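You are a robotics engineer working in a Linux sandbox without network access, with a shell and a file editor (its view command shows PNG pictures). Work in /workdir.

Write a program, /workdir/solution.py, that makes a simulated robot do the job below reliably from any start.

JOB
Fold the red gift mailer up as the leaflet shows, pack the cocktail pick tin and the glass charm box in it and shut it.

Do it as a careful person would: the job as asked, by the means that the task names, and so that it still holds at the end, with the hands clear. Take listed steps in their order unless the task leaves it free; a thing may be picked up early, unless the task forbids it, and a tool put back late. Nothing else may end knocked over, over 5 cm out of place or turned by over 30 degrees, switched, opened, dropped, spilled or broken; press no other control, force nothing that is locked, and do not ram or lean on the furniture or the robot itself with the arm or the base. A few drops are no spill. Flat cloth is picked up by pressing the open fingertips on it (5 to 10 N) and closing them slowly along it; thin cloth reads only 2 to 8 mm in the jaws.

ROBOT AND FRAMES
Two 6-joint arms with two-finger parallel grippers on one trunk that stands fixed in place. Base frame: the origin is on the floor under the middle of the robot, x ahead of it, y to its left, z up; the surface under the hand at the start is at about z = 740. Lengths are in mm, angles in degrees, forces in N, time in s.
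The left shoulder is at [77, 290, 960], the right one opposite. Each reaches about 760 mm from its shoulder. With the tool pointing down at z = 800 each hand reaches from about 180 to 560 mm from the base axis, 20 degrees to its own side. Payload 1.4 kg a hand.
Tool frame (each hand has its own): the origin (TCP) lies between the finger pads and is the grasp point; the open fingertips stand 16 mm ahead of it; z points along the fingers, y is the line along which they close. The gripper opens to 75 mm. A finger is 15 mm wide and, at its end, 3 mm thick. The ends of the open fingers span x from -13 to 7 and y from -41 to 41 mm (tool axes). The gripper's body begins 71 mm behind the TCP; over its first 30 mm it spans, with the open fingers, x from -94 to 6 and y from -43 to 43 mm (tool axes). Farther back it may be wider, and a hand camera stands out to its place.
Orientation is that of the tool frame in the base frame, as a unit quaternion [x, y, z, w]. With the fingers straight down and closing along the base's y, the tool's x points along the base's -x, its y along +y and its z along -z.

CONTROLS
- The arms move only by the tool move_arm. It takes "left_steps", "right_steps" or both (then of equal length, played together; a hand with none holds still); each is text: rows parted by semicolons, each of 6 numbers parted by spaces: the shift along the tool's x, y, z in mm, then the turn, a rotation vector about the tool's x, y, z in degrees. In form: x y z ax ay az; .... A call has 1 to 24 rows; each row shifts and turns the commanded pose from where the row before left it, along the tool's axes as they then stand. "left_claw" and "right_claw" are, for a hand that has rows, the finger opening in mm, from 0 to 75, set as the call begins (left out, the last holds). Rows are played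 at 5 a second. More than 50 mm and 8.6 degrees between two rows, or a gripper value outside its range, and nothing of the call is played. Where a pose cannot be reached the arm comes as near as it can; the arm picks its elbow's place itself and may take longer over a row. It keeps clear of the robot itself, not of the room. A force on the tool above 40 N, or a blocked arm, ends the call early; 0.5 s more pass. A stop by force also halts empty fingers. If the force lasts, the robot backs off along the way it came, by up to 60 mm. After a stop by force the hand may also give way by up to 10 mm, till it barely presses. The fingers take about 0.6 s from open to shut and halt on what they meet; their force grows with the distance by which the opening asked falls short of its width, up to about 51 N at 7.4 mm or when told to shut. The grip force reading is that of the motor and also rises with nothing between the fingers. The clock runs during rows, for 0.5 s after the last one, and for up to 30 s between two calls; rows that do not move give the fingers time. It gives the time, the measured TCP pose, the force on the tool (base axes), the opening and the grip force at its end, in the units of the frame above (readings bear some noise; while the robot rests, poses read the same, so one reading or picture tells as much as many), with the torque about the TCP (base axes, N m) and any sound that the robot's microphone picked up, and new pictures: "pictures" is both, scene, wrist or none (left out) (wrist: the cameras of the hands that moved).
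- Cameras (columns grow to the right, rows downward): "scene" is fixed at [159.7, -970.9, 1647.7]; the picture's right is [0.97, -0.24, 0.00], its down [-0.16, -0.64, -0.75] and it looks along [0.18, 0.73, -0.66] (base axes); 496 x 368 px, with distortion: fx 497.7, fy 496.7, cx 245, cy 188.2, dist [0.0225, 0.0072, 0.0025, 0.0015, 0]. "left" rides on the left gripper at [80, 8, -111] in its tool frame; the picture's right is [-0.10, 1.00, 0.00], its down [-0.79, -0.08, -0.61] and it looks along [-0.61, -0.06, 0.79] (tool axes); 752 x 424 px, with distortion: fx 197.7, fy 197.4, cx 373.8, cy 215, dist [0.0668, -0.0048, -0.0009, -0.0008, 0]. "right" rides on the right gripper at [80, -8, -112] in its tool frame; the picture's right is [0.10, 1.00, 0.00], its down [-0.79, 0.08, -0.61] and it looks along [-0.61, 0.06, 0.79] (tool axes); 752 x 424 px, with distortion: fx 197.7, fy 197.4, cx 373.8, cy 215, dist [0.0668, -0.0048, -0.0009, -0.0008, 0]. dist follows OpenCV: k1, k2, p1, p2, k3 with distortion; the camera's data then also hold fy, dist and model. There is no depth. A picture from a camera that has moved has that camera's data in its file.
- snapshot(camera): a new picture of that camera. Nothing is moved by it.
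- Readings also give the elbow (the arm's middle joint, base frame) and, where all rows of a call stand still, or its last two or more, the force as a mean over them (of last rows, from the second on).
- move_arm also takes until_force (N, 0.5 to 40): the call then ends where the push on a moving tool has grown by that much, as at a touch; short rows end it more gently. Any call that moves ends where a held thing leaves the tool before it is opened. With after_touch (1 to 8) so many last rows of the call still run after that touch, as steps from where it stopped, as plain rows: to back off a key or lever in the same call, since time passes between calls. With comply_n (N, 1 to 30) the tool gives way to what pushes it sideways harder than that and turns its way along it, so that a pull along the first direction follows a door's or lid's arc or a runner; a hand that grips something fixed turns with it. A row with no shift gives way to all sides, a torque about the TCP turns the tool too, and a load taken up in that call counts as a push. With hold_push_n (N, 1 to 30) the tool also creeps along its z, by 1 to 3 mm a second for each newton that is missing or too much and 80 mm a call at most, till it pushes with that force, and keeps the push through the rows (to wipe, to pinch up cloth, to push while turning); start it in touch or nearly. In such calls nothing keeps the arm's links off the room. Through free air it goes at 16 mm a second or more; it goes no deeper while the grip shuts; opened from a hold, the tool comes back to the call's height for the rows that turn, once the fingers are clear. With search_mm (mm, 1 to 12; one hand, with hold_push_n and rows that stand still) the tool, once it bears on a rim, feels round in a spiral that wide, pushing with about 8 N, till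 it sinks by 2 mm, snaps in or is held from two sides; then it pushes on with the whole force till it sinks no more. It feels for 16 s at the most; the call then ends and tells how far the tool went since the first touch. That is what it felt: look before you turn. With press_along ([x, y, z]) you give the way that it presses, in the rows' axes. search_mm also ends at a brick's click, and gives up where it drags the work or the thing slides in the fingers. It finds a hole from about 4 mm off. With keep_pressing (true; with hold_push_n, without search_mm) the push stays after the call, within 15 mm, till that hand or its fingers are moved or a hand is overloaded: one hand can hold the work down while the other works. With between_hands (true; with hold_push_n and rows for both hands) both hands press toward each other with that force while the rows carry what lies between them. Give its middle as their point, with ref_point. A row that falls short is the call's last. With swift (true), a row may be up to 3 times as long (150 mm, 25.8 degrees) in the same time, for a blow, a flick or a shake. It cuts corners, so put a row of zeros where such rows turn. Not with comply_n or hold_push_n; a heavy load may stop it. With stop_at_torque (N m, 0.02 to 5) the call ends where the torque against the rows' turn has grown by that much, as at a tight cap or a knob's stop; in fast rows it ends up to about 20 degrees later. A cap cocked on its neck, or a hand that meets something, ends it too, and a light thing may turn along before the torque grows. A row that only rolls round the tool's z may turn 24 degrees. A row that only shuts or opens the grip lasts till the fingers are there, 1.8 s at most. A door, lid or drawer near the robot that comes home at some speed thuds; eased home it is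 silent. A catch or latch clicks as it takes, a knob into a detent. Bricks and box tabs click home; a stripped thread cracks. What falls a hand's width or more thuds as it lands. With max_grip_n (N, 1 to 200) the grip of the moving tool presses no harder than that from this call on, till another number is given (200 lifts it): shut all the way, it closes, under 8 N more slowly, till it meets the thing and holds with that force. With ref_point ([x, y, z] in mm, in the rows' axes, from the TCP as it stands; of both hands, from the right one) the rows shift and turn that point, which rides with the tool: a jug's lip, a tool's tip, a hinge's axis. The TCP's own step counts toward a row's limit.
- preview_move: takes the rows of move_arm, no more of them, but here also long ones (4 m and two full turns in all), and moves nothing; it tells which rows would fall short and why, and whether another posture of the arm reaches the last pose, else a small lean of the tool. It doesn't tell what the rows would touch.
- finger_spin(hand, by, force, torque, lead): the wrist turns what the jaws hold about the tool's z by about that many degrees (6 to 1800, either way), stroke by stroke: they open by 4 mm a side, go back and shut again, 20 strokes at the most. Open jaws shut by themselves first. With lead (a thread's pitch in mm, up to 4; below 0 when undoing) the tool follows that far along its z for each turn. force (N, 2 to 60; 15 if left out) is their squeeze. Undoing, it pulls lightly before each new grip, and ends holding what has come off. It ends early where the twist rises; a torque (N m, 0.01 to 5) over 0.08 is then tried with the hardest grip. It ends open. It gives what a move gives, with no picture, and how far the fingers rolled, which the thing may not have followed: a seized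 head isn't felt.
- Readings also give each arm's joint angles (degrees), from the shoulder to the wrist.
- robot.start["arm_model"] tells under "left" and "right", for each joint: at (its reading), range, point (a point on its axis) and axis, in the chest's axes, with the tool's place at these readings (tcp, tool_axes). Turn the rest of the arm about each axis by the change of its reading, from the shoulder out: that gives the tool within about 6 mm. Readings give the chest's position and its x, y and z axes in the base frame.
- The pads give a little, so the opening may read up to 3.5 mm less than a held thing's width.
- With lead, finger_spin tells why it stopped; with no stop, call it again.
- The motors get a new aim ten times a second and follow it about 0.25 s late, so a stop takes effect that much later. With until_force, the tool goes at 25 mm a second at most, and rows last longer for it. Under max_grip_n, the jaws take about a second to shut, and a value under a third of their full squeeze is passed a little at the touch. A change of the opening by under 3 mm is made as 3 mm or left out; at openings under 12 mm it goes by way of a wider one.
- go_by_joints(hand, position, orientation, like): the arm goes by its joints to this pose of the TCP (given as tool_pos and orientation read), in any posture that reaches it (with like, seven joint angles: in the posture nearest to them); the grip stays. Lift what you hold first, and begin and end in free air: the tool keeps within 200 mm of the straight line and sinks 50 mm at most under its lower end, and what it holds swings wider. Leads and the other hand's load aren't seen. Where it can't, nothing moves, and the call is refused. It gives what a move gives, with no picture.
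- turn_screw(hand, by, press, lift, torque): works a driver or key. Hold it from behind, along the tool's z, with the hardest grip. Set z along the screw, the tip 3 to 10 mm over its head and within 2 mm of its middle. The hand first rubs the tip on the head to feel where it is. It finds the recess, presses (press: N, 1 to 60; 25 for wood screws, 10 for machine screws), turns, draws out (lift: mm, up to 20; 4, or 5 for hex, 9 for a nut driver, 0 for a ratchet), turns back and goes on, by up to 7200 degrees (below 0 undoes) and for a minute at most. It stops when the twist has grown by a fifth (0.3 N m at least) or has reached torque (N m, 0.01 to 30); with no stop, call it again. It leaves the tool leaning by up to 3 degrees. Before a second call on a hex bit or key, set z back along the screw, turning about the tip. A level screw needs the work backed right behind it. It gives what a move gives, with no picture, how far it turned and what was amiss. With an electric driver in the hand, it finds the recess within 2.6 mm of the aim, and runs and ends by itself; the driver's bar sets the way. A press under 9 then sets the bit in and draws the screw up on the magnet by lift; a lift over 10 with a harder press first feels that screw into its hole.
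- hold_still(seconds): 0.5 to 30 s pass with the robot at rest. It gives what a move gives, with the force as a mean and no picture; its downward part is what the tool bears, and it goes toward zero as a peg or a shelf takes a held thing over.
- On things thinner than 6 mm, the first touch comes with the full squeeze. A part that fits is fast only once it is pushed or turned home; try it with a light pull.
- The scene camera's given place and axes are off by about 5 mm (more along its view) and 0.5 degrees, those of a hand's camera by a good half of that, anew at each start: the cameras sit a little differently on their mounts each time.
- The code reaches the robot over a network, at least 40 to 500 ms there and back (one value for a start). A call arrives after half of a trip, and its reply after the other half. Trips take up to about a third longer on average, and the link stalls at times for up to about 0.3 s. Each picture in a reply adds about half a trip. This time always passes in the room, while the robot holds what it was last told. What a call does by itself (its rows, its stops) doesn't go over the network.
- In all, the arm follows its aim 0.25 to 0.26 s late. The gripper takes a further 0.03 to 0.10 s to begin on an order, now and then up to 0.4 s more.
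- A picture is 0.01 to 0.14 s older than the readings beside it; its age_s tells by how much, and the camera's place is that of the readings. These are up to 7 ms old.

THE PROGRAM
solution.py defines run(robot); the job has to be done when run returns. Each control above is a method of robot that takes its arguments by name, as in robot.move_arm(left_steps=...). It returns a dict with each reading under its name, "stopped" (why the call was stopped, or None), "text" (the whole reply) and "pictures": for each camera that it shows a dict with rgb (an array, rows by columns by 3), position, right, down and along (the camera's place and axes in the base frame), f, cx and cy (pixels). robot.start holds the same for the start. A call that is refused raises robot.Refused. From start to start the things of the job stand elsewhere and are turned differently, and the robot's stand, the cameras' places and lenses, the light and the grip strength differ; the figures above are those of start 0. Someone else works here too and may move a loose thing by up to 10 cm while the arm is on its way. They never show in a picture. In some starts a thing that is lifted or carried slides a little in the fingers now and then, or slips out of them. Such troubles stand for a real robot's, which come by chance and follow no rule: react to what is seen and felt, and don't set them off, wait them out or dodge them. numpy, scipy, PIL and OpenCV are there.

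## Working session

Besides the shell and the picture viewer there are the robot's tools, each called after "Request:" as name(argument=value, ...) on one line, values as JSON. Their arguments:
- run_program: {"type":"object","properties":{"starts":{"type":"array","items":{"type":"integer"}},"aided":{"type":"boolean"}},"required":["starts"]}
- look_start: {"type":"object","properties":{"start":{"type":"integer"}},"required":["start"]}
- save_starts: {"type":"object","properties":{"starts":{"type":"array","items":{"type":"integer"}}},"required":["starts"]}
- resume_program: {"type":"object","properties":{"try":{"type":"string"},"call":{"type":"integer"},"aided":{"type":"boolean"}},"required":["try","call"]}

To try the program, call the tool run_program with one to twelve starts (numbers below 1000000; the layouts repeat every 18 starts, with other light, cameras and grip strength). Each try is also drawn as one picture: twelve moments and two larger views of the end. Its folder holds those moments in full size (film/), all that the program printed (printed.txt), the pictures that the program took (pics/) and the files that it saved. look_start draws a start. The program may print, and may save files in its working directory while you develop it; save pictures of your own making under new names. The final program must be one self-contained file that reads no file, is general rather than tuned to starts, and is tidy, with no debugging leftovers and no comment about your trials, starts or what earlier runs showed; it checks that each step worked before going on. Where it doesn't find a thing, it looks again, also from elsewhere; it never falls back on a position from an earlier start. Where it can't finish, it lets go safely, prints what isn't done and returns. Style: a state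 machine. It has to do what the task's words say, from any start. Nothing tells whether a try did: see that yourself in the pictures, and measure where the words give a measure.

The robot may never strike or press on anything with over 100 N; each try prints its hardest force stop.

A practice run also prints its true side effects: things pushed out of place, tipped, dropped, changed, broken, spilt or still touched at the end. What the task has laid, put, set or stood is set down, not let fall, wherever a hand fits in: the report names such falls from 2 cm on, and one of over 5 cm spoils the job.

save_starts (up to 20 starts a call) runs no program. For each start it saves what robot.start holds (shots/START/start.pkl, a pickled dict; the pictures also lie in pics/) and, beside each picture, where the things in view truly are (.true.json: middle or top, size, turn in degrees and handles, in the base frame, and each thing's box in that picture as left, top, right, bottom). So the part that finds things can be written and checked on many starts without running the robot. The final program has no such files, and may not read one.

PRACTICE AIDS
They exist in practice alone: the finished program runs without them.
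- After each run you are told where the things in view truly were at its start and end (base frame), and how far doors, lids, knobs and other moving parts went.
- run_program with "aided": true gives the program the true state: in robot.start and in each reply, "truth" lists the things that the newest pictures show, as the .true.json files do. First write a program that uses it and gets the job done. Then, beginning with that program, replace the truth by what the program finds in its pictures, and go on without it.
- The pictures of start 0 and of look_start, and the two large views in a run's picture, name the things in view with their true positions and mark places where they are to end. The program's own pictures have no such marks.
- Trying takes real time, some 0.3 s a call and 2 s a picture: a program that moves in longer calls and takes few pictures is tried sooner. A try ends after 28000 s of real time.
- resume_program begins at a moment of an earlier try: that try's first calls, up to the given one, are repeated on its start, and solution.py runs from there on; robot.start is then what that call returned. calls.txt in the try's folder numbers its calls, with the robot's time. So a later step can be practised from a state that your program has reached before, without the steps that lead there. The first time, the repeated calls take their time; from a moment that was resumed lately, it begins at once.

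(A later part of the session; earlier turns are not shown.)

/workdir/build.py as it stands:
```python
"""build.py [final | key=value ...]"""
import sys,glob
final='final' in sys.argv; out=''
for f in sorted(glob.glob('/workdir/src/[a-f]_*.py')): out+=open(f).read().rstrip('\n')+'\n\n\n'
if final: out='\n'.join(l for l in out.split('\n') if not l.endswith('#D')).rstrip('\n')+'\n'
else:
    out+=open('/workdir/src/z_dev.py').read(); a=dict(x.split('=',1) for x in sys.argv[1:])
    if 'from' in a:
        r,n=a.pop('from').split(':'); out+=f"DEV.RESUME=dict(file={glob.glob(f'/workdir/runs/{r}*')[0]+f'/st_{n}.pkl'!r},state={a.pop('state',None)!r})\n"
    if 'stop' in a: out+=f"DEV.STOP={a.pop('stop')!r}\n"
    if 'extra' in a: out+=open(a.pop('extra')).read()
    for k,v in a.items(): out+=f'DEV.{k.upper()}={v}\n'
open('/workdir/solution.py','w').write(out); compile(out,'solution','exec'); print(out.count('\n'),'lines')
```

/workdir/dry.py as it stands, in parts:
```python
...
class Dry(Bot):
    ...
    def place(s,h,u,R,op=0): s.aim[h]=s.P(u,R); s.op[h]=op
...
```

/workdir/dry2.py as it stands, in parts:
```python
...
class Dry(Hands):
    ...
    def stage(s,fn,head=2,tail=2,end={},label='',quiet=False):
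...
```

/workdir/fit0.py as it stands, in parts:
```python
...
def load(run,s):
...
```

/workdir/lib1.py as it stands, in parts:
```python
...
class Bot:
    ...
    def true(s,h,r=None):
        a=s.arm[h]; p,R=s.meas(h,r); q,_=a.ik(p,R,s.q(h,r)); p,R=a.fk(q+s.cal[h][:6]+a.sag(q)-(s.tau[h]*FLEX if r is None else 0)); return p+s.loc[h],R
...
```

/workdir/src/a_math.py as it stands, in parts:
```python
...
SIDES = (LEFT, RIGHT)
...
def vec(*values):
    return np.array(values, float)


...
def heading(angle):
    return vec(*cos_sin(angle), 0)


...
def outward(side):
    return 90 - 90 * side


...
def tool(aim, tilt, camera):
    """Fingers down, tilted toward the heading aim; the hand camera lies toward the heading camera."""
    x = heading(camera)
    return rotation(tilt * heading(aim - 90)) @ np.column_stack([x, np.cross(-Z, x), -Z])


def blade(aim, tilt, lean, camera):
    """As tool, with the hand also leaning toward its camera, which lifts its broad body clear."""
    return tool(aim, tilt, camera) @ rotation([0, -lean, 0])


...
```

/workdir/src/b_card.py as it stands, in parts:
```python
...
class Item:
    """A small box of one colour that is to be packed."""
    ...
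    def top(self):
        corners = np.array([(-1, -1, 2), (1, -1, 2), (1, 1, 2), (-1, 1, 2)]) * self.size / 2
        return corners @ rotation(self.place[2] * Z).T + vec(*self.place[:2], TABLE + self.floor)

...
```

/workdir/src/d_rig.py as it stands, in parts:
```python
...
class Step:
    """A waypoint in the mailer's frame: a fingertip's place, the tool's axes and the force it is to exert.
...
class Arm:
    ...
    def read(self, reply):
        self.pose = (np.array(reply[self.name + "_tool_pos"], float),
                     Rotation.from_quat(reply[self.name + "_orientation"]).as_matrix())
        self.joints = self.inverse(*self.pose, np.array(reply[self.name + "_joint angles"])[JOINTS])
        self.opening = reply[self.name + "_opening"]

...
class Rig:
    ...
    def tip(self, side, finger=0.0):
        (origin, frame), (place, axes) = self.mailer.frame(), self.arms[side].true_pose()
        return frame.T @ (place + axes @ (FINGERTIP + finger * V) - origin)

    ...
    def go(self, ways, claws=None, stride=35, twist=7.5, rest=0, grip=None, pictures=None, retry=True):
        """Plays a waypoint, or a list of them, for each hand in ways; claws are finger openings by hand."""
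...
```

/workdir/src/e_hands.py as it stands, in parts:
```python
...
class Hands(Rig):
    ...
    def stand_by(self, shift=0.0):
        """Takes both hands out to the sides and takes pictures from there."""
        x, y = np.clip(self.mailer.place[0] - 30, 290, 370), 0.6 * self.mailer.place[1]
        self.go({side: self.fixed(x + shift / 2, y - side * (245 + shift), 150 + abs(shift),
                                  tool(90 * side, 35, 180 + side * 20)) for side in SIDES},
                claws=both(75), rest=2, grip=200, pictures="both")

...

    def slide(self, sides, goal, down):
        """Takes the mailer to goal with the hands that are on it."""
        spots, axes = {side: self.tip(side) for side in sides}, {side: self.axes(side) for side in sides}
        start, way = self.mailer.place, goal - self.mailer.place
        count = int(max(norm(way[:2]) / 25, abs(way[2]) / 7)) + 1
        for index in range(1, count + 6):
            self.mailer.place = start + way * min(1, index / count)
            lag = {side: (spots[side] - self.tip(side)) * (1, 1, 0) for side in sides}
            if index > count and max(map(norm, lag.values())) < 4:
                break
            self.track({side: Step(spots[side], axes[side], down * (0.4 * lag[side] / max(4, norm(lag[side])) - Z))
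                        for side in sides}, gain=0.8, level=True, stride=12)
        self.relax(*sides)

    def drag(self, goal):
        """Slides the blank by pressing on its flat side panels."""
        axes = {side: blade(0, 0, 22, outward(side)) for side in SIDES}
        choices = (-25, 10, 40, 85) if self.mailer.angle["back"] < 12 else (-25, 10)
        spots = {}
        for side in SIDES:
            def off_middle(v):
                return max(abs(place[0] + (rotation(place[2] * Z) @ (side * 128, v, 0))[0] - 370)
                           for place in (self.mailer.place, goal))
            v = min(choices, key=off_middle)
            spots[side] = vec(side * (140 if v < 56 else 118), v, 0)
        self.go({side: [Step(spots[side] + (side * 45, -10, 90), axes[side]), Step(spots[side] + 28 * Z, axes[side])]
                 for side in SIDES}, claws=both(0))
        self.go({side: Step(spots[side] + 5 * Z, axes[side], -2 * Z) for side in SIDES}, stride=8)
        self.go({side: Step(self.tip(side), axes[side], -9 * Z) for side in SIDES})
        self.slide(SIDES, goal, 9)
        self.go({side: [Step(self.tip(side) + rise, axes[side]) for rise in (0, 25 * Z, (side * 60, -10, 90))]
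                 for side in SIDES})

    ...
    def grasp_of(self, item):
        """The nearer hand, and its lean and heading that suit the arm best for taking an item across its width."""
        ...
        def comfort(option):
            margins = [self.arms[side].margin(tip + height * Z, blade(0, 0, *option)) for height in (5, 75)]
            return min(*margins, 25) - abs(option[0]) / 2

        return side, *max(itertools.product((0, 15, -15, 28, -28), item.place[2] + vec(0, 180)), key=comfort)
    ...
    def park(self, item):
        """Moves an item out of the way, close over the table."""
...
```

```bash
cd /workdir && cat dry2.py t24.py o.sh mont.py lastpics.py; ls runs | tail -3
```

```text
"""Dry run of the new Hands: perfect tracking; prints tight clearances."""
import sys,types,pickle,glob
O={}; exec(open('plan.py').read(),O)
for f in sorted(glob.glob('src/[a-f]_*.py')): exec(compile(open(f).read(),f,'exec'))
exec(compile(open('src/z_dev.py').read(),'z','exec'))
DEV.log=lambda *a:None; DEV.item=lambda *a:None
LAB=np.array(['B']*18+['C']*12+['F']*(2*len(O['FV']))+['W']*7)
INV={v:k for k,v in SH.items()}
def find_item(*a): return True
class Dry(Hands):
    def __init__(s,i=10):
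        s.start=pickle.load(open(f'shots/{i}/start.pkl','rb')); Hands.__init__(s,types.SimpleNamespace(start=s.start),Mailer()); s.recs=[]; s.width=None
    def call(s,c,**a):
        for sd,arm in s.arms.items():
            arm.opening=a.get(arm.name+'_claw',arm.opening)
            if s.width and arm.opening==0: arm.opening=s.width
        s.reply=dict(stopped=None,text='',pictures={})
    def tip(s,side,finger=0.0):
        o,fr=s.mailer.frame(); p,R,_=s.arms[side].aim; return fr.T@(p+finger*R[:,1]-o)
    def views(s,*a): return {LEFT:None,RIGHT:None}
    def sight(s,side): pass
    def go(s,ways,claws=None,stride=35,twist=7.5,**kw):
        o,fr=s.mailer.frame(); tr={}
        s.call('x',**{NAME[k]+'_claw':v for k,v in (claws or {}).items()})
        for side,arm in s.arms.items():
            w=ways.get(side,[]); t=tr[side]=[arm.aim]
            for st in (w if isinstance(w,list) else [w]):
                p,R,F=t[-1]; p1,R1,F1=o+fr@(st.at-st.finger*st.axes[:,1]),fr@st.axes,fr@st.force; r=rotvec(R.T@R1)
                k=max(1,int(np.ceil(max(norm(p1-p)/stride,norm(r)/twist,norm(F1-F)/2.5)-.05)))
                t+=[(p+(p1-p)*i/k,R@rotation(r*i/k),F+(F1-F)*i/k) for i in range(1,k+1)]
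            arm.aim=t[-1]
        f=sys._getframe(1); w=[]
        while f and len(w)<2:
            if f.f_code.co_name not in ('<module>','settle','track','stage','<lambda>'): w.append(f'{f.f_code.co_name}:{f.f_lineno}')
            f=f.f_back
        s.recs.append(('<'.join(w),tr,s.mailer.place.copy(),{k:a.opening for k,a in s.arms.items()}))
    def card(s,**k):
        for a,v in k.items(): s.mailer.angle['base' if a=='base' else INV[a]]=v
    def old(s): return {SH[k]:v for k,v in s.mailer.angle.items() if k in SH}
    def stage(s,fn,head=2,tail=2,end={},label='',quiet=False):
        s.recs=[]; c0=s.old(); fn(); s.card(**end); c1=s.old(); s.stand_by(); n=len(s.recs); out=[]
        for j,(w,tr,pl,op) in enumerate(s.recs):
            card=c1 if j>=n-1-tail else c0 if j<head else None; bad={}; H={}; m=max(map(len,tr.values())); Q=rotation(pl[2]*Z); o=vec(*pl[:2],740)
            def put(k,v,lim,i):
                if v<lim and v<bad.get(k,(99,))[0]: bad[k]=(v,i)
            for i in range(m):
                for sd in SIDES:
                    if i<len(tr[sd]):
                        p,R,F=tr[sd][i]; h=NAME[sd][0]; H[sd]=x=O['Hand'](NAME[sd],Q.T@(p-o),Q.T@R,op[sd],0,Q.T@F,X=pl[0],Y=pl[1],yaw=pl[2])
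                        if len(tr[sd])==1: continue
                        put(h+'J%d'%x.j,x.jm,12,i); put(h+':plate',x.plate,20,i); put(h+':table',x.table,5,i)
                        cw=x.cv@Q.T+o; put(h+':leaf',((575+(cw[:,2]-740)*.6-cw[:,0])*.857-x.rv).min(),15,i)
                        if card is not None:
                            cv,r=x.cv,x.rv
                            for part in 'FBCW':
                                x.cv,x.rv=cv[LAB==part],r[LAB==part]
                                for k,v in x.card(card,skip=20 if part=='F' else 0).items(): put(f'{h}{part}:{k}',v,10 if part!='F' else 3,i)
                put('apart',O['apart'](H[LEFT],H[RIGHT]),20,i)
            if bad: out.append(f'  {j}/{n-1} {w} '+' '.join(f'{k}={v:.0f}@{i}/{m-1}' for k,(v,i) in bad.items()))
        if out or not quiet: print('##',label or s.recs[0][0]); print('\n'.join(out)) if out else None
exec(open('dry2.py').read())
d=Dry(); m=d.mailer; m.place=vec(278,0,-90); d.stand_by()
d.stage(lambda:[d.tour(s) for s in SIDES],head=99)
d.stage(d.flick_up_lid,1,3,dict(bw=30,l=2))
d.stage(lambda:d.drag(vec(350,0,-90)),1,1)
d.stage(d.crease_back_wall,1,1,dict(bw=84,l=4))
d.stage(lambda:d.drag(vec(392,0,-90)),1,1)
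d.stage(lambda:(d.rock_back(),d.card(base=25,bw=70),d.raise_front_wall()),1,1,dict(fw=46,bw=67))
d.stage(d.crease_front_wall,2,3,dict(fw=84))
for s in (1,-1): d.stage(lambda:d.fold_back_ear(s),1,1,{'lr'[s>0]+'be':80,'bw':69})
for s in (1,-1): d.stage(lambda:d.fold_front_ear(s),1,2,{'lr'[s>0]+'fe':86})
for s in (1,-1): d.stage(lambda:(d.reach_under_side(s),d.crease_outer_wall(s)),4,2,{'lr'[s>0]+'ow':22})
for s in (1,-1):
    k='lr'[s>0]
    d.stage(lambda:(d.hold_by_front_wall(-s,d.pinch_front_wall(-s)),d.push_back_wall(s,(108,86,104) if s<0 else (56,70,82,93,78)),d.roll_inner_wall(s),d.release_front_wall(-s)),10,3,{k+'ow':90,k+'wt':90,k+'iw':90,'bw':88,'fw':90,k+'be':90,k+'fe':90})
    d.stage(lambda:d.press_rim(s),99,0)
for it,v,fl in ((Item('t','g',(115,42,18)),12,2.5),(Item('b','b',(85,52,20)),8,20.5)):
    it.place=vec(400,350 if v==12 else -350,90); d.width=it.size[1]; d.stage(lambda:d.stow(it,v,fl),99,0); d.width=None
d.stage(d.crack_flap,1,1,dict(tf=13))
d.stage(d.tuck_wings,1,1,dict(l=50,tf=19,llw=88,rlw=88))
d.stage(d.tuck_flap,1,1,dict(l=90,tf=90))
d=$(ls -d runs/* | sort | tail -1); echo $d; cut -c1-${1:-250} $d/out.txt
import sys,cv2,numpy as np,glob
def mont(ims,cols=2,w=752,out='v/a.png',labels=None):
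    L=[]
    for i,im in enumerate(ims):
        if isinstance(im,str): lab=im.split('/')[-1]; im=cv2.imread(im)
        else: lab=labels[i] if labels else ''
        im=cv2.resize(im,(w,int(im.shape[0]*w/im.shape[1])),interpolation=cv2.INTER_CUBIC if w>im.shape[1] else cv2.INTER_AREA)
        cv2.putText(im,lab,(4,14),0,0.5,(0,255,255),1); L.append(im)
    rows=[]
    for i in range(0,len(L),cols):
        r=L[i:i+cols]; H=max(x.shape[0] for x in r)
        r=[np.pad(x,((0,H-x.shape[0]),(0,0),(0,0))) for x in r]+[np.zeros((H,w,3),np.uint8)]*(cols-len(r))
        rows.append(np.hstack(r))
    cv2.imwrite(out,np.vstack(rows))
if __name__=='__main__':
    d=sys.argv[1]; cols=int(sys.argv[2]); w=int(sys.argv[3])
    if d=='last': d=sorted(glob.glob('runs/*'))[-1]
    fs=[]
    for a in sys.argv[4:]: fs+=sorted(glob.glob(f'{d}/pics/{a}*.png') or glob.glob(f'{d}/{a}*.png'))
    mont(fs,cols,w)
import sys,glob
from mont import mont
d=sorted(glob.glob('runs/*'))[-1]; f=sorted(glob.glob(f'{d}/pics/*.png'))[-int(sys.argv[1]):]
mont(f,int(sys.argv[2]) if len(sys.argv)>2 else 2,int(sys.argv[3]) if len(sys.argv)>3 else 640)
075_start10
076_start10
077_start10
```

```bash
cd /workdir && python3 - <<'E'
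import re
p='src/e_hands.py'; s=open(p).read()
s=s.replace("""            return min(*margins, 25) - abs(option[0]) / 2
""","""            return min(*margins, 25) - abs(option[0]) / 2 + 5 * heading(option[1]) @ heading(-side * 110)
""")
open(p,'w').write(s)
E
cat > t25.py <<'E'
exec(open('dry2.py').read())
import json
for i in range(18):
    T={}
    for f in glob.glob(f'shots/{i}/pics/*scene*.true.json')+glob.glob(f'shots/{i}/*scene*.true.json'):
        j=json.load(open(f)); j=j if isinstance(j,list) else j.get('things',j)
        for t in j: T[t['name']]=t
    d=Dry(i); m=d.mailer; M=T['red gift mailer']; m.place=vec(*M['centre'][:2],M['yaw'])
    its=[Item('cocktail pick tin','g',(115,42,18)),Item('glass charm box','b',(85,52,20))]
    for it in its: it.place=vec(*T[it.name]['centre'][:2],T[it.name]['yaw'])
    print('=====',i,m.place,[(it.place,d.grasp_of(it)[1:],'%.0f'%abs(it.top()[:,1]).min()) for it in its])
    d.stage(lambda:d.stand_by(),0,0,quiet=True)
    for it in its:
        if abs(it.top()[:,1]).min()<270 or d.grasp_of(it)[1]:
            d.width=it.size[1]; d.stage(lambda:d.park(it),0,0,quiet=True,label='park '+it.name); d.width=None
    d.stage(lambda:d.drag(vec(278,0,-90)),0,0,quiet=True,label='drag')
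E
ls shots/0 shots/0/pics; time python3 t25.py 2>&1 | cut -c1-220
```

```text
shots/0:
pics
start.pkl

shots/0/pics:
000_left.json
000_left.png
000_left.true.json
000_right.json
000_right.png
000_right.true.json
000_scene.json
000_scene.png
000_scene.true.json
===== 0 [328. -20. -52.] [(array([ 361.,  320., -172.]), (0, np.float64(-172.0)), '291'), (array([ 355., -288., -124.]), (0, np.float64(-124.0)), '238')]
## drag
  0/10 drag:97 rJ6=6@15/18
===== 1 [310.  40. -70.] [(array([410., 389.,   1.]), (0, np.float64(181.0)), '367'), (array([ 392., -275.,  -96.]), (0, np.float64(-96.0)), '230')]
## stand_by:35
  0/1 stand_by:35 lJ4=9@0/6
===== 2 [342.  15. -93.] [(array([411., 360., 155.]), (0, np.float64(155.0)), '317'), (array([ 402., -323.,   70.]), (0, np.float64(250.0)), '274')]
===== 3 [ 371.   92. -125.] [(array([424., 456., -92.]), (0, np.float64(-92.0)), '398'), (array([ 438., -262.,  -17.]), (0, np.float64(163.0)), '225')]
## drag
  0/10 drag:97 lJ6=-4@14/17
  1/10 drag:99 lJ6=2@0/3
  2/10 drag:100 lJ6=2@0/3
  3/10 slide:82<drag:101 lJ6=2@0/3
  4/10 slide:82<drag:101 lJ6=10@0/3
===== 4 [ 353.  -81. -123.] [(array([ 463.,  204., -164.]), (0, np.float64(-164.0)), '168'), (array([ 432., -363.,   69.]), (0, np.float64(249.0)), '314')]
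===== 5 [307.  21. -86.] [(array([403., 249.,  23.]), (0, np.float64(203.0)), '207'), (array([ 314., -351.,   -1.]), (0, np.float64(179.0)), '324')]
## stand_by:35
  0/1 stand_by:35 lJ4=3@0/6
===== 6 [286. -88. -60.] [(array([405., 275., -53.]), (0, np.float64(127.0)), '216'), (array([ 350., -388., -126.]), (0, np.float64(-126.0)), '338')]
## stand_by:35
  0/1 stand_by:35 lJ4=8@0/6 rJ4=3@0/6
## drag
  0/9 drag:97 rJ6=3@14/17
  1/9 drag:99 rJ6=11@0/3
  2/9 drag:100 rJ6=11@0/3
  3/9 slide:82<drag:101 rJ6=11@0/2
===== 7 [379. 107. -51.] [(array([495., 467.,  14.]), (15, np.float64(194.0)), '433'), (array([ 486., -268.,  -95.]), (0, np.float64(-95.0)), '223')]
## park cocktail pick tin
  3/8 carry:429<park:447 lJ6=9@15/15
  4/8 set_down:435<park:450 lJ6=9@0/1
  5/8 carry:429<set_down:436 lJ6=9@0/3
  6/8 set_down:437<park:450 lJ6=9@1/1
  7/8 lift:277<park:451 lJ6=9@4/4
  8/8 stand_by:35 lJ6=9@0/10
## drag
  0/10 drag:97 rJ4=-4@15/18
===== 8 [ 391.  191. -121.] [(array([486., 500., -88.]), (0, np.float64(-88.0)), '442'), (array([ 456., -222.,   85.]), (0, np.float64(265.0)), '177')]
## stand_by:35
  0/1 stand_by:35 lJ4=10@2/8
  1/1 stand_by:35 lJ4=12@0/1
## park glass charm box
  8/8 stand_by:35 lJ4=12@0/11
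## drag
  0/13 drag:97 lJ4=5@9/17 lJ6=-15@14/17
  1/13 drag:99 lJ6=-9@0/3
  2/13 drag:100 lJ6=-9@0/3
  3/13 slide:82<drag:101 lJ6=-9@0/3
  4/13 slide:82<drag:101 lJ6=-3@0/3
  5/13 slide:82<drag:101 lJ6=3@0/3
  6/13 slide:82<drag:101 lJ6=10@0/3
===== 9 [267. 127. -71.] [(array([376., 374., -24.]), (0, np.float64(156.0)), '331'), (array([ 388., -214., -150.]), (0, np.float64(-150.0)), '170')]
## stand_by:35
  0/1 stand_by:35 rJ4=6@0/6
===== 10 [364.   6. -83.] [(array([413., 258., -40.]), (0, np.float64(140.0)), '205'), (array([ 423., -311., -116.]), (0, np.float64(-116.0)), '261')]
===== 11 [343. 128. -99.] [(array([380., 416., -87.]), (0, np.float64(93.0)), '357'), (array([ 363., -256., -132.]), (0, np.float64(-132.0)), '207')]
## stand_by:35
  0/1 stand_by:35 lJ4=3@0/6
===== 12 [269. -42. -63.] [(array([361., 263.,  87.]), (0, np.float64(87.0)), '204'), (array([ 351., -399.,   68.]), (0, np.float64(248.0)), '350')]
===== 13 [347. -16. -71.] [(array([508., 275., 148.]), (0, np.float64(148.0)), '227'), (array([ 484., -308.,   47.]), (0, np.float64(227.0)), '259')]
## park cocktail pick tin
  2/8 pick:418<park:442 l:leaf=2@3/3
  3/8 carry:429<park:447 l:leaf=9@0/9
===== 14 [ 326.   -2. -113.] [(array([409., 259., 137.]), (0, np.float64(137.0)), '204'), (array([ 404., -378., -154.]), (0, np.float64(-154.0)), '336')]
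## stand_by:35
  0/1 stand_by:35 rJ4=6@0/6
===== 15 [293. 103. -89.] [(array([ 357.,  416., -106.]), (0, np.float64(-106.0)), '355'), (array([ 399., -287.,  176.]), (0, np.float64(176.0)), '258')]
===== 16 [373. -68. -86.] [(array([ 479.,  395., -172.]), (0, np.float64(-172.0)), '366'), (array([ 507., -287.,  -13.]), (0, np.float64(167.0)), '252')]
## park glass charm box
  2/8 pick:418<park:442 r:leaf=9@3/3
  3/8 carry:429<park:447 r:leaf=11@0/15
===== 17 [268.  10. -76.] [(array([365., 291.,  25.]), (0, np.float64(205.0)), '248'), (array([ 370., -314., -113.]), (0, np.float64(-113.0)), '265')]
## stand_by:35
  0/1 stand_by:35 lJ4=9@0/6
real	0m13.285s
user	0m13.147s
sys	0m0.163s
```

```bash
cd /workdir && python3 - <<'E'
p='src/e_hands.py'; s=open(p).read()
s=s.replace("""        axes = {side: blade(0, 0, 22, outward(side)) for side in SIDES}
        choices""","""        askew = self.mailer.place[2] - goal[2]
        axes = {side: blade(0, 0, 22, outward(side) - side * max(0, side * askew)) for side in SIDES}
        choices""")
s=s.replace("tool(90 * side, 35, 180 + side * 20)","tool(90 * side, 30, 180 + side * 20)")
open(p,'w').write(s)
E
python3 t25.py 2>&1 | grep -v '^=====' | cut -c1-220; python3 build.py stop=crease_back_wall
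```

```text
## stand_by:35
  0/1 stand_by:35 lJ4=9@0/6
## drag
  8/10 slide:82<drag:102 l:plate=13@3/3
  9/10 drag:103 l:plate=13@0/8
## drag
  7/9 slide:82<drag:102 l:plate=11@3/3
  8/9 drag:103 l:plate=11@0/8
## stand_by:35
  0/1 stand_by:35 lJ4=3@0/5
## stand_by:35
  0/1 stand_by:35 lJ4=8@0/5 rJ4=3@0/5
## park cocktail pick tin
  3/8 carry:430<park:448 lJ6=9@15/15
  4/8 set_down:436<park:451 lJ6=9@0/1
  5/8 carry:430<set_down:437 lJ6=9@0/3
  6/8 set_down:438<park:451 lJ6=9@1/1
  7/8 lift:277<park:452 lJ6=9@4/4
  8/8 stand_by:35 lJ6=9@0/10
## drag
  8/10 slide:82<drag:102 r:plate=-1@4/4
  9/10 drag:103 r:plate=-1@0/8
## stand_by:35
  0/1 stand_by:35 lJ4=11@1/8
## stand_by:35
  0/1 stand_by:35 rJ4=6@0/6
## stand_by:35
  0/1 stand_by:35 lJ4=3@0/5
## park cocktail pick tin
  2/8 pick:419<park:443 l:leaf=2@3/3
  3/8 carry:430<park:448 l:leaf=9@0/9
## stand_by:35
  0/1 stand_by:35 rJ4=6@0/5
## park glass charm box
  2/8 pick:419<park:443 r:leaf=9@3/3
  3/8 carry:430<park:448 r:leaf=11@0/15
## stand_by:35
  0/1 stand_by:35 lJ4=9@0/5
1699 lines
```

```bash
cd /workdir && python3 - <<'E'
p='src/e_hands.py'; s=open(p).read()
s=s.replace("""        askew = self.mailer.place[2] - goal[2]
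        axes = {side: blade(0, 0, 22, outward(side) - side * max(0, side * askew)) for side in SIDES}
        choices""","""        axes = {side: blade(0, 0, 22, outward(side) + goal[2] - self.mailer.place[2]) for side in SIDES}
        choices""")
s=s.replace("tool(90 * side, 30, 180 + side * 20)","tool(90 * side, 35, 180 + side * 20)")
s=s.replace('''    def slide(self, sides, goal, down):
        """Takes the mailer to goal with the hands that are on it."""''','''    def slide(self, sides, goal, down):
        """Takes the mailer to goal with the hands that are on it; a single hand has to turn with it."""''')
s=s.replace("""            lag = {side: (spots[side] - self.tip(side)) * (1, 1, 0) for side in sides}
""","""            if len(sides) > 1:
                axes = {side: self.axes(side) for side in sides}
            lag = {side: (spots[side] - self.tip(side)) * (1, 1, 0) for side in sides}
""")
s=s.replace("""        self.go({side: [Step(self.tip(side) + rise, axes[side]) for rise in (0, 25 * Z, (side * 60, -10, 90))]""","""        self.go({side: [Step(self.tip(side) + rise, self.axes(side)) for rise in (0, 25 * Z, (side * 60, -10, 90))]""")
open(p,'w').write(s)
E
python3 t25.py 2>&1 | grep -v '^=====' | grep -v stand_by | cut -c1-220; python3 build.py stop=crease_back_wall
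```

```text
## park cocktail pick tin
  3/8 carry:431<park:449 lJ6=9@15/15
  4/8 set_down:437<park:452 lJ6=9@0/1
  5/8 carry:431<set_down:438 lJ6=9@0/3
  6/8 set_down:439<park:452 lJ6=9@1/1
  7/8 lift:277<park:453 lJ6=9@4/4
## park glass charm box
## drag
  0/13 drag:99 lJ4=12@0/13
## park cocktail pick tin
  2/8 pick:420<park:444 l:leaf=2@3/3
  3/8 carry:431<park:449 l:leaf=9@0/9
## park glass charm box
  2/8 pick:420<park:444 r:leaf=9@3/3
  3/8 carry:431<park:449 r:leaf=11@0/15
1700 lines
```

Request:
run_program(starts=[0,8], aided=true)

```text
start 0: the program ran to its end; ended at 207 s after 90 calls; force stops 0; side effects: none; picture: runs/078_start0/film.png
truly, at the start (base frame, mm): red gift mailer middle [328.0, -20.0, 741.0], turned -52.0 degrees; cocktail pick tin middle [361.0, 320.0, 749.0], turned -172.0 degrees; red gift mailer inside top [331.0, -18.0, 743.0], turned -52.0 degrees; glass charm box middle [355.0, -288.0, 750.0], turned -124.0 degrees; red gift mailer left back ear middle [324.0, 124.0, 741.0], turned to 0.0 degrees (shut 90.0, open 0.0); red gift mailer right front ear middle [331.0, -164.0, 741.0], turned to -0.0 degrees (shut 90.0, open 0.0); red gift mailer right outer wall middle [405.0, -118.0, 741.0], turned to -0.0 degrees (shut 90.0, open 0.0); red gift mailer right wall top middle [427.0, -145.0, 741.0], turned to 0.0 degrees (shut 90.0, open 0.0); red gift mailer left outer wall middle [250.0, 78.0, 741.0], turned to -0.0 degrees (shut 90.0, open 0.0); red gift mailer left wall top middle [228.0, 105.0, 741.0], turned to 0.0 degrees (shut 90.0, open 0.0); red gift mailer right inner wall middle [448.0, -172.0, 741.0], turned to 0.0 degrees (shut 90.0, open 0.0); red gift mailer left lid wing middle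 [399.0, 171.0, 741.0], turned to 0.0 degrees (shut 90.0, open 0.0); red gift mailer left inner wall middle [207.0, 132.0, 741.0], turned to 0.0 degrees (shut 90.0, open 0.0); red gift mailer back wall middle [397.0, 35.0, 741.0], turned to -0.0 degrees (shut 90.0, open 0.0); red gift mailer front wall middle [259.0, -75.0, 741.0], turned to 0.0 degrees (shut 90.0, open 0.0); red gift mailer right back ear middle [467.0, -56.0, 741.0], turned to 0.0 degrees (shut 90.0, open 0.0)
truly, at the end (base frame, mm): red gift mailer middle [282.0, -5.0, 742.0], turned -88.0 degrees; cocktail pick tin middle [396.0, 349.0, 749.0], turned 90.0 degrees; red gift mailer inside top [286.0, -5.0, 743.0], turned -88.0 degrees; glass charm box middle [394.0, -353.0, 750.0], turned -92.0 degrees; red gift mailer right inner wall middle [289.0, -199.0, 742.0], turned to -0.0 degrees (shut 90.0, open 0.0); red gift mailer left inner wall middle [275.0, 189.0, 742.0], turned to -0.0 degrees (shut 90.0, open 0.0); red gift mailer right wall top middle [288.0, -165.0, 742.0], turned to 0.1 degrees (shut 90.0, open 0.0); red gift mailer left wall top middle [276.0, 155.0, 742.0], turned to -0.0 degrees (shut 90.0, open 0.0); red gift mailer right outer wall middle [287.0, -130.0, 742.0], turned to 0.0 degrees (shut 90.0, open 0.0); red gift mailer right back ear middle [369.0, -117.0, 757.0], turned to -0.0 degrees (shut 90.0, open 0.0); red gift mailer left back ear middle [360.0, 113.0, 757.0], turned to 0.0 degrees (shut 90.0, open 0.0); red gift mailer left lid wing middle [435.0, 106.0, 804.0], turned to 1.4 degrees (shut 90.0, open 0.0); red gift mailer left outer wall middle [278.0, 120.0, 742.0], turned to 0.0 degrees (shut 90.0, open 0.0); red gift mailer right front ear middle [200.0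, -123.0, 742.0], turned to 0.0 degrees (shut 90.0, open 0.0); red gift mailer right lid wing middle [443.0, -104.0, 803.0], turned to 0.0 degrees (shut 90.0, open 0.0); red gift mailer left front ear middle [191.0, 107.0, 742.0], turned to 0.0 degrees (shut 90.0, open 0.0)
truly, parts that move: red gift mailer left back ear turns from 90 (shut) to 0 (open) degrees: 0 at the start, 0 to 0 on the way, 0 at the end; red gift mailer right front ear turns from 90 (shut) to 0 (open) degrees: -0 at the start, -0 to -0 on the way, 0 at the end; red gift mailer right outer wall turns from 90 (shut) to 0 (open) degrees: -0 at the start, -0 to -0 on the way, 0 at the end; red gift mailer right wall top turns from 90 (shut) to 0 (open) degrees: 0 at the start, 0 to 0.1 on the way, 0.1 at the end; red gift mailer left outer wall turns from 90 (shut) to 0 (open) degrees: -0 at the start, -0 to -0 on the way, 0 at the end; red gift mailer left wall top turns from 90 (shut) to 0 (open) degrees: 0 at the start, 0 to 0 on the way, -0 at the end; red gift mailer right inner wall turns from 90 (shut) to 0 (open) degrees: 0 at the start, 0 to 0 on the way, -0 at the end; red gift mailer left lid wing turns from 90 (shut) to 0 (open) degrees: 0 at the start, -0.5 to 11.9 on the way, 1.4 at the end
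Not done: dev stop (state crease_back_wall; the steps after it are not done either).

start 8: the program ran to its end; ended at 185 s after 96 calls; force stops 0; side effects: none; picture: runs/078_start8/film.png
truly, at the start (base frame, mm): red gift mailer middle [391.0, 191.0, 741.0], turned -121.0 degrees; cocktail pick tin middle [486.0, 500.0, 749.0], turned -88.0 degrees; red gift mailer inside top [394.0, 189.0, 743.0], turned -121.0 degrees; glass charm box middle [456.0, -222.0, 750.0], turned 85.0 degrees; door lever middle [89.0, 772.0, 1021.0], turned to -0.0 degrees (shut 0.0, open 40.0); red gift mailer left front ear middle [375.0, 335.0, 741.0], turned to -0.0 degrees (shut 90.0, open 0.0); red gift mailer front wall middle [315.0, 237.0, 741.0], turned to 0.0 degrees (shut 90.0, open 0.0); red gift mailer left inner wall middle [490.0, 358.0, 741.0], turned to 0.0 degrees (shut 90.0, open 0.0); red gift mailer left wall top middle [473.0, 329.0, 741.0], turned to 0.0 degrees (shut 90.0, open 0.0); red gift mailer left outer wall middle [455.0, 299.0, 741.0], turned to -0.0 degrees (shut 90.0, open 0.0)
truly, at the end (base frame, mm): red gift mailer middle [281.0, 13.0, 742.0], turned -92.0 degrees; cocktail pick tin middle [395.0, 445.0, 749.0], turned -90.0 degrees; red gift mailer inside top [285.0, 13.0, 743.0], turned -92.0 degrees; glass charm box middle [396.0, -344.0, 750.0], turned 90.0 degrees; red gift mailer left inner wall middle [287.0, 207.0, 742.0], turned to 0.0 degrees (shut 90.0, open 0.0); red gift mailer right inner wall middle [274.0, -181.0, 742.0], turned to 0.0 degrees (shut 90.0, open 0.0); red gift mailer left wall top middle [286.0, 173.0, 742.0], turned to 0.2 degrees (shut 90.0, open 0.0); red gift mailer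 right wall top middle [275.0, -147.0, 742.0], turned to 0.0 degrees (shut 90.0, open 0.0); red gift mailer left outer wall middle [285.0, 138.0, 742.0], turned to 0.0 degrees (shut 90.0, open 0.0); red gift mailer left back ear middle [367.0, 125.0, 757.0], turned to 0.0 degrees (shut 90.0, open 0.0); red gift mailer right outer wall middle [277.0, -112.0, 742.0], turned to 0.0 degrees (shut 90.0, open 0.0); red gift mailer right back ear middle [359.0, -105.0, 757.0], turned to 0.0 degrees (shut 90.0, open 0.0); red gift mailer left lid wing middle [442.0, 113.0, 802.0], turned to 1.4 degrees (shut 90.0, open 0.0); red gift mailer right lid wing middle [435.0, -98.0, 802.0], turned to 0.0 degrees (shut 90.0, open 0.0); red gift mailer left front ear middle [198.0, 131.0, 742.0], turned to 0.0 degrees (shut 90.0, open 0.0); red gift mailer right front ear middle [190.0, -99.0, 742.0], turned to -0.0 degrees (shut 90.0, open 0.0)
truly, parts that move: door lever turns from 0 (shut) to 40 (open) degrees: -0 at the start, -0 to -0 on the way, -0 at the end; red gift mailer left front ear turns from 90 (shut) to 0 (open) degrees: -0 at the start, -0 to -0 on the way, 0 at the end; red gift mailer front wall turns from 90 (shut) to 0 (open) degrees: 0 at the start, 0 to 0 on the way, 0 at the end; red gift mailer left inner wall turns from 90 (shut) to 0 (open) degrees: 0 at the start, 0 to 0 on the way, 0 at the end; red gift mailer left wall top turns from 90 (shut) to 0 (open) degrees: 0 at the start, 0 to 0.2 on the way, 0.2 at the end; red gift mailer left outer wall turns from 90 (shut) to 0 (open) degrees: -0 at the start, -0 to -0 on the way, 0 at the end; red gift mailer right inner wall turns from 90 (shut) to 0 (open) degrees: 0 at the start, 0 to 0 on the way,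 0 at the end; red gift mailer right back ear turns from 90 (shut) to 0 (open) degrees: 0 at the start, -0.1 to 0 on the way, 0 at the end
Not done: dev stop (state crease_back_wall; the steps after it are not done either).
```

```bash
cd /workdir; cut -c1-200 runs/078_start0/out.txt; grep -E '===|LOOK|item|calib|>>' runs/078_start8/out.txt | cut -c1-200
```

```text
=== 0 find_blank t=0 real=0 [380.   0. -90.] 
  sight left 1.00 [  1.1 -13.3  -3.8] [ 0.2 -1.9  0.6]
  sight right 1.00 [-6.8 -3.2 -7.4] [ 0.2 -2.7 -1.4]
1 stand_by:775 L(-223 135 146)e(-2 1 -4)o75 R(166 -166 150)e(1 1 0)o75 M(-6 8 y0)
  sight left 0.92 [  3.  -13.5  -3.2] [ 0.1 -1.2  0.4]
  sight right 1.00 [-5.5 -3.  -6.6] [-0.2 -2.4 -1.3]
calibration [ 0.1 -0.4  0.2 -1.1  0.4  1.3 -1.  -0.5  2.3 -0.2 -0.4  0. ] [ 0.5 -1.   1.3 -2.6 -0.1  1.  -0.1  0.7  2.9  0.3 -0.4 -0. ] [ 2.1 10.5  0.7] [1.7 2.2 1.9 1.8]
2 stand_by:775 L(-217 135 147)e(-1 1 -3)o75 R(164 -170 146)e(-3 1 -4)o75 M(0 -1 y-1)
  LOOK True err [0.1 0.8 0.7]  
3 stand_by:775 L(-242 197 208)e(2 2 -2)o75 R(232 -184 205)e(0 2 -5)o75 M(1 -1 y-1)
=== 3 calibrate t=9 real=9 [328.1 -19.2 -51.3] 
4 pick:1152 L(-236 214 83)e(-2 -5 -2)o75 M(1 -1 y-1)
  item cocktail pick tin [359.5 316.5   7. ] err [-1.5 -3.5] -1
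5 pick:1159 L(-241 234 34)e(1 -1 0)o75 M(1 -1 y-1)
6 pick:1160 L(-242 232 5)e(0 -3 -1)o75 M(1 -1 y-1)
7 pick:1160 L(-243 232 4)e(-1 -3 -2)o75 M(1 -1 y-1)
8 claw:631<pick:1161 L(-244 233 3)e(-1 -2 -3)o42 M(1 -1 y-1)
9 carry:1171<park:1189 L(-246 288 16)e(-3 1 -1)o42 M(1 -1 y-1)
10 set_down:1177 L(-247 287 14)e(-4 0 -1)o42 M(1 -1 y-1)
11 set_down:1177 L(-246 288 15)e(-3 1 0)o42 M(1 -1 y-1)
12 carry:1171<set_down:1178 L(-246 286 3)e(-3 -1 0)o42 M(1 -1 y-1)
13 set_down:1179 L(-246 286 3)e(0 0 0)o42 M(1 -1 y-1)
14 claw:631<set_down:1180 L(-247 286 3)e(0 0 0)o52 M(1 -1 y-1)
15 lift:668<park:1193 L(-245 289 87)e(2 3 4)o52 M(1 -1 y-1)
16 stand_by:775 L(-216 135 151)e(0 1 1)o75 R(166 -172 150)e(0 0 0)o75 M(1 -1 y-1)
  LOOK True err [0.3 0.8 0.7]  
=== 16 calibrate t=39 real=31 [328.3 -19.2 -51.3] 
17 pick:1152 R(223 -145 85)e(-1 1 0)o75 M(0 -1 y-1)
  item glass charm box [ 356.5 -286.    58. ] err [1.5 2. ] 2
18 pick:1159 R(223 -146 33)e(-3 -1 -1)o75 M(0 -1 y-1)
19 pick:1159 R(224 -146 33)e(-1 -1 -1)o75 M(0 -1 y-1)
20 pick:1160 R(225 -145 6)e(-1 0 0)o75 M(0 -1 y-1)
21 claw:631<pick:1161 R(225 -146 4)e(-1 -1 -2)o51 M(0 -1 y-1)
22 carry:1171<park:1189 R(307 -151 17)e(4 0 -1)o51 M(0 -1 y-1)
23 set_down:1177 R(308 -150 15)e(5 0 0)o51 M(0 -1 y-1)
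24 set_down:1177 R(307 -151 15)e(4 0 -1)o51 M(0 -1 y-1)
25 carry:1171<set_down:1178 R(302 -155 4)e(-1 -5 0)o51 M(0 -1 y-1)
26 set_down:1179 R(302 -156 4)e(0 -1 1)o51 M(0 -1 y-1)
27 claw:631<set_down:1180 R(302 -156 4)e(0 -1 0)o62 M(0 -1 y-1)
28 lift:668<park:1193 R(303 -155 85)e(1 1 1)o62 M(0 -1 y-1)
29 stand_by:775 L(-217 135 151)e(-1 0 1)o75 R(165 -174 151)e(-2 -2 1)o75 M(0 -1 y-1)
  LOOK True err [0.4 0.5 0.6]  
=== 29 calibrate t=67 real=49 [328.4 -19.5 -51.4] 
30 drag:839 L(-117 83 29)e(1 -2 1)o0 R(137 37 30)e(-3 -3 2)o0 M(0 -1 y-1)
31 drag:841 L(-122 81 5)e(-4 -4 0)o0 R(136 32 4)e(-4 -8 -1)o0 M(0 -1 y-1)
32 drag:842 L(-122 81 5)e(1 0 1)o0 R(136 32 4)e(0 0 0)o0 M(0 -1 y-1)
33 slide:824<drag:843 L(-122 85 5)e(-1 3 -1)o0 R(136 30 5)e(0 -2 1)o0 M(3 1 y1)
34 slide:824<drag:843 L(-122 80 5)e(0 -1 -1)o0 R(137 32 5)e(1 1 1)o0 M(6 2 y3)
35 slide:824<drag:843 L(-122 81 5)e(-1 0 -1)o0 R(136 30 5)e(0 -2 1)o0 M(7 4 y5)
36 slide:824<drag:843 L(-121 79 5)e(0 -2 -1)o0 R(137 32 5)e(2 0 1)o0 M(10 6 y7)
37 slide:824<drag:843 L(-123 78 5)e(-1 -3 -1)o0 R(137 36 5)e(1 4 1)o0 M(11 9 y10)
38 slide:824<drag:843 L(-121 80 4)e(1 -1 -1)o0 R(136 32 5)e(0 0 1)o0 M(10 11 y10)
39 drag:844 L(-179 69 97)e(2 0 2)o0 R(195 21 96)e(-1 -1 1)o0 M(11 11 y10)
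40 stand_by:775 L(-246 13 152)e(-1 1 2)o75 R(244 13 149)e(-1 1 -1)o75 M(11 11 y10)
  LOOK True err [-1.5  0.8  0.2]  
=== 40 calibrate t=90 real=76 [287.5 -10.2 -79.8] 
41 drag:839 L(-116 85 29)e(2 0 1)o0 R(117 76 25)e(-1 -9 -3)o0 M(1 1 y0)
42 drag:841 L(-120 82 5)e(-2 -3 0)o0 R(118 75 4)e(0 -10 -1)o0 M(1 1 y0)
43 drag:842 L(-120 82 5)e(1 0 0)o0 R(118 76 4)e(0 1 1)o0 M(1 1 y0)
44 slide:824<drag:843 L(-122 83 5)e(-2 1 0)o0 R(118 73 5)e(0 -3 1)o0 M(2 2 y1)
45 slide:824<drag:843 L(-120 83 5)e(0 1 0)o0 R(119 76 5)e(1 0 0)o0 M(5 4 y2)
46 drag:844 L(-179 74 96)e(1 1 2)o0 R(177 63 94)e(-2 -2 -1)o0 M(5 4 y2)
47 stand_by:775 L(-247 12 152)e(-2 0 2)o75 R(245 11 151)e(0 -1 1)o74 M(5 4 y2)
  LOOK True err [-1.   0.5  0.4]  
=== 47 calibrate t=106 real=90 [281.   -4.5 -87.6] 
48 tour:860 L(-58 126 102)e(2 1 2)o75 M(1 1 y0)
  sight left 0.90 [-1.8  3.8 -2.2] [-0.2 -0.3 -0.2]
49 tour:860 L(-21 145 73)e(-1 0 3)o75 M(1 1 y0)
  sight left 0.71 [-3.5 -1.9  1.4] [ 0.7 -0.   0.3]
50 tour:860 L(-6 105 84)e(4 0 4)o75 M(1 1 y0)
  sight left 0.99 [-2.   4.  -2.4] [ 0.4 -0.4 -0.1]
51 tour:860 L(-58 84 63)e(2 -1 3)o75 M(1 1 y0)
  sight left 0.99 [-0.9  1.3 -1.9] [ 0.5 -0.4  0. ]
52 tour:862 L(-229 46 143)e(1 6 3)o75 M(1 1 y0)
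53 tour:860 R(57 120 104)e(-3 -5 4)o74 M(1 1 y0)
  sight right 0.89 [-1.6 -1.9 -3.2] [-0.2  0.  -0.1]
54 tour:860 R(21 142 69)e(1 -3 -1)o74 M(1 1 y0)
  sight right 0.97 [-3.3  2.2 -0.8] [-0.8 -0.2 -0. ]
55 tour:860 R(7 103 83)e(-3 -2 3)o74 M(1 1 y0)
  sight right 0.98 [-0.9 -2.2 -5.3] [-0.5 -0.2 -0.1]
56 tour:860 R(59 81 60)e(-1 -4 0)o74 M(1 1 y0)
  sight right 0.99 [-0.   0.7 -3.1] [-0.5 -0.2  0.1]
57 tour:862 R(231 38 138)e(1 -2 -2)o74 M(1 1 y0)
58 stand_by:775 L(-246 23 152)e(0 4 2)o75 R(245 0 150)e(2 1 0)o74 M(1 1 y0)
  sight left 0.99 [ 0.6  0.1 -0.7] [-0.4  0.2 -0.3]
  sight right 0.99 [ 1.8 -0.5 -1. ] [0.4 0.1 0.4]
calibration [-0.3 -0.1  0.  -0.9  0.7  1.  -2.5  0.1  3.1  0.1 -0.7 -0. ] [ 0.4 -0.1  0.2 -2.1  0.2  0.6 -1.8  0.9  4.6  0.1 -0.5 -0.1] [4.5 1.7 0.3] [1.8 1.9 2.6 3.1 2.1 2.6 1.8 1.6 2.3 2.9 2.4 1.7 2
59 stand_by:775 L(-247 19 151)e(-1 3 1)o75 R(245 -7 150)e(2 0 0)o74 M(2 -4 y-1)
  LOOK True err [3.  1.9 0.7]  
=== 59 lift_back_wall t=144 real=117 [285.   -3.1 -87.3] 
60 flick_up_lid:872 L(-91 197 50)e(4 0 5)o60 R(-10 10 33)e(0 -5 -2)o50 M(2 -3 y-1)
61 pin:794<flick_up_lid:874 R(-10 11 14)e(0 -4 0)o50 M(2 -3 y-1)
62 pin:794<flick_up_lid:874 R(-10 13 13)e(0 -2 -1)o50 M(2 -3 y-1)
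63 pin:795<flick_up_lid:874 R(-5 11 5)e(5 -4 1)o50 M(2 -3 y-1)
64 pin:796<flick_up_lid:874 R(-3 12 5)e(1 2 1)o49 M(2 -3 y-1)
65 flick_up_lid:876 L(-92 194 17)e(2 -2 3)o60 M(2 -3 y-1)
66 flick_up_lid:876 L(-94 193 12)e(0 -4 -2)o60 M(2 -3 y-1)
67 flick_up_lid:877 L(-96 192 5)e(-1 -5 -4)o60 M(2 -3 y-1)
68 flick_up_lid:879 L(-92 186 6)e(-2 2 1)o60 M(2 -3 y-1)
69 flick_up_lid:881 L(-92 186 6)e(-2 2 1)o60 M(2 -3 y-1)
70 flick_up_lid:889 L(-92 118 134)e(-2 -2 1)o60 bw=45 l=14 llw=12 M(2 -3 y-1)
71 flick_up_lid:890 L(-101 204 53)e(1 1 2)o60 bw=12 l=-2 llw=0 M(2 -3 y-1)
72 flick_up_lid:892 L(-96 202 16)e(0 3 1)o60 M(2 -3 y-1)
73 swing:805<flick_up_lid:894 L(-96 179 19)e(-2 -3 2)o60 M(2 -3 y-1)
74 swing:805<flick_up_lid:894 L(-97 176 31)e(-3 -2 -2)o60 bw=17 M(2 -3 y-1)
75 swing:805<flick_up_lid:894 L(-97 170 46)e(-3 -2 -2)o60 bw=21 l=1 M(2 -3 y-1)
76 swing:805<flick_up_lid:894 L(-98 163 62)e(-4 -3 -1)o60 bw=26 llw=4 M(2 -3 y-1)
77 swing:805<flick_up_lid:894 L(-97 155 76)e(-3 -3 -1)o60 bw=31 l=4 M(2 -3 y-1)
78 swing:805<flick_up_lid:894 L(-97 143 91)e(-3 -2 -2)o60 bw=37 llw=7 M(2 -3 y-1)
79 swing:805<flick_up_lid:894 L(-98 127 107)e(-4 -3 -2)o60 bw=44 l=8 M(2 -3 y-1)
80 swing:805<flick_up_lid:894 L(-98 109 119)e(-4 -4 -2)o60 bw=52 llw=10 M(2 -3 y-1)
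81 swing:805<flick_up_lid:894 L(-98 90 129)e(-4 -4 -3)o60 bw=60 M(2 -3 y-1)
82 swing:805<flick_up_lid:894 L(-98 73 136)e(-4 -2 -4)o60 bw=67 M(2 -3 y-1)
83 swing:805<flick_up_lid:894 L(-98 54 141)e(-4 0 -3)o60 bw=74 M(2 -3 y-1)
84 flick_up_lid:896 L(-96 165 68)e(-2 3 1)o60 bw=31 l=1 llw=1 M(2 -3 y-1)
85 flick_up_lid:898 L(-192 126 134)e(-2 5 3)o60 M(2 -3 y-1)
86 lift:668<flick_up_lid:899 R(-4 15 40)e(-1 4 5)o50 M(2 -3 y-1)
87 flick_up_lid:900 R(138 4 103)e(-2 4 3)o50 M(2 -3 y-1)
88 stand_by:775 L(-250 22 153)e(-4 6 3)o75 R(245 -5 148)e(1 2 -2)o74 M(2 -3 y-1)
  LOOK True err [3.4 1.7 0.7]  
=== 88 lift_back_wall t=202 real=181 [285.4  -3.3 -87.3] bw=31
=== 88 crease_back_wall t=202 real=181 [285.4  -3.3 -87.3] bw=31
89 withdraw:782 L(-252 27 155)e(-3 5 2)o75 R(246 -2 147)e(2 3 -1)o74 M(2 -4 y-1)
90 withdraw:790 L(-278 32 189)e(-3 4 1)o75 R(271 -2 177)e(1 1 -3)o74 M(2 -4 y-1)
=== 0 find_blank t=0 real=0 [380.   0. -90.] 
calibration [ 0.1 -1.   0.9 -2.2 -0.9 -4.8  0.3 -0.5  1.2 -0.  -0.   0.1] [-1.3 -0.2  0.6 -2.2 -3.1 -0.5 -0.1  0.9  0.6 -0.  -0.1 -0.1] [ 3.  -6.9 -0.3] [1.9 1.9 2.1 1. ]
  LOOK True err [ 0.8 -2.1 -0.3]  
=== 2 calibrate t=5 real=6 [ 391.8  188.9 -121.3] 
  item cocktail pick tin [494. 496. -88.] err [ 8. -4.] 0
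  item cocktail pick tin [489. 501. -88.] err [3. 1.] 0
  LOOK True err [ 0.6 -1.9 -0.3]  
=== 17 calibrate t=37 real=29 [ 391.6  189.1 -121.3] 
  item glass charm box [ 458.5 -227.5  -96. ] err [ 2.5 -5.5] -1
  LOOK True err [ 0.6 -1.9 -0.3]  
=== 31 calibrate t=62 real=45 [ 391.6  189.1 -121.3] 
  LOOK True err [-0.7 -0.8 -0.7]  
=== 46 calibrate t=87 real=79 [293.3  42.2 -95.7] 
  LOOK True err [-0.7 -0.5 -0.3]  
=== 53 calibrate t=101 real=92 [280.3  12.5 -92.3] 
calibration [ 0.4 -0.4  0.3 -2.  -0.4 -4.9 -1.7  0.5  1.  -0.2 -0.3  0. ] [-1.1 -0.5  0.4 -1.5 -2.5 -0.4 -4.4  0.   2.1 -0.2 -0.3  0. ] [ 3.7  1.2 -0.1] [3.1 3.3 1.9 1.6 1.7 4.4 2.2 1.9 1.5 3.7 1.7 1.
  LOOK True err [ 3.1  0.8 -0.3]  
=== 65 lift_back_wall t=132 real=116 [284.1  13.8 -92.3] 
  LOOK True err [ 3.1  0.6 -0.3]  
=== 94 lift_back_wall t=181 real=172 [284.1  13.6 -92.3] bw=30
=== 94 crease_back_wall t=181 real=172 [284.1  13.6 -92.3] bw=30
```

```bash
cd /workdir && python3 build.py
```

```text
1699 lines
```

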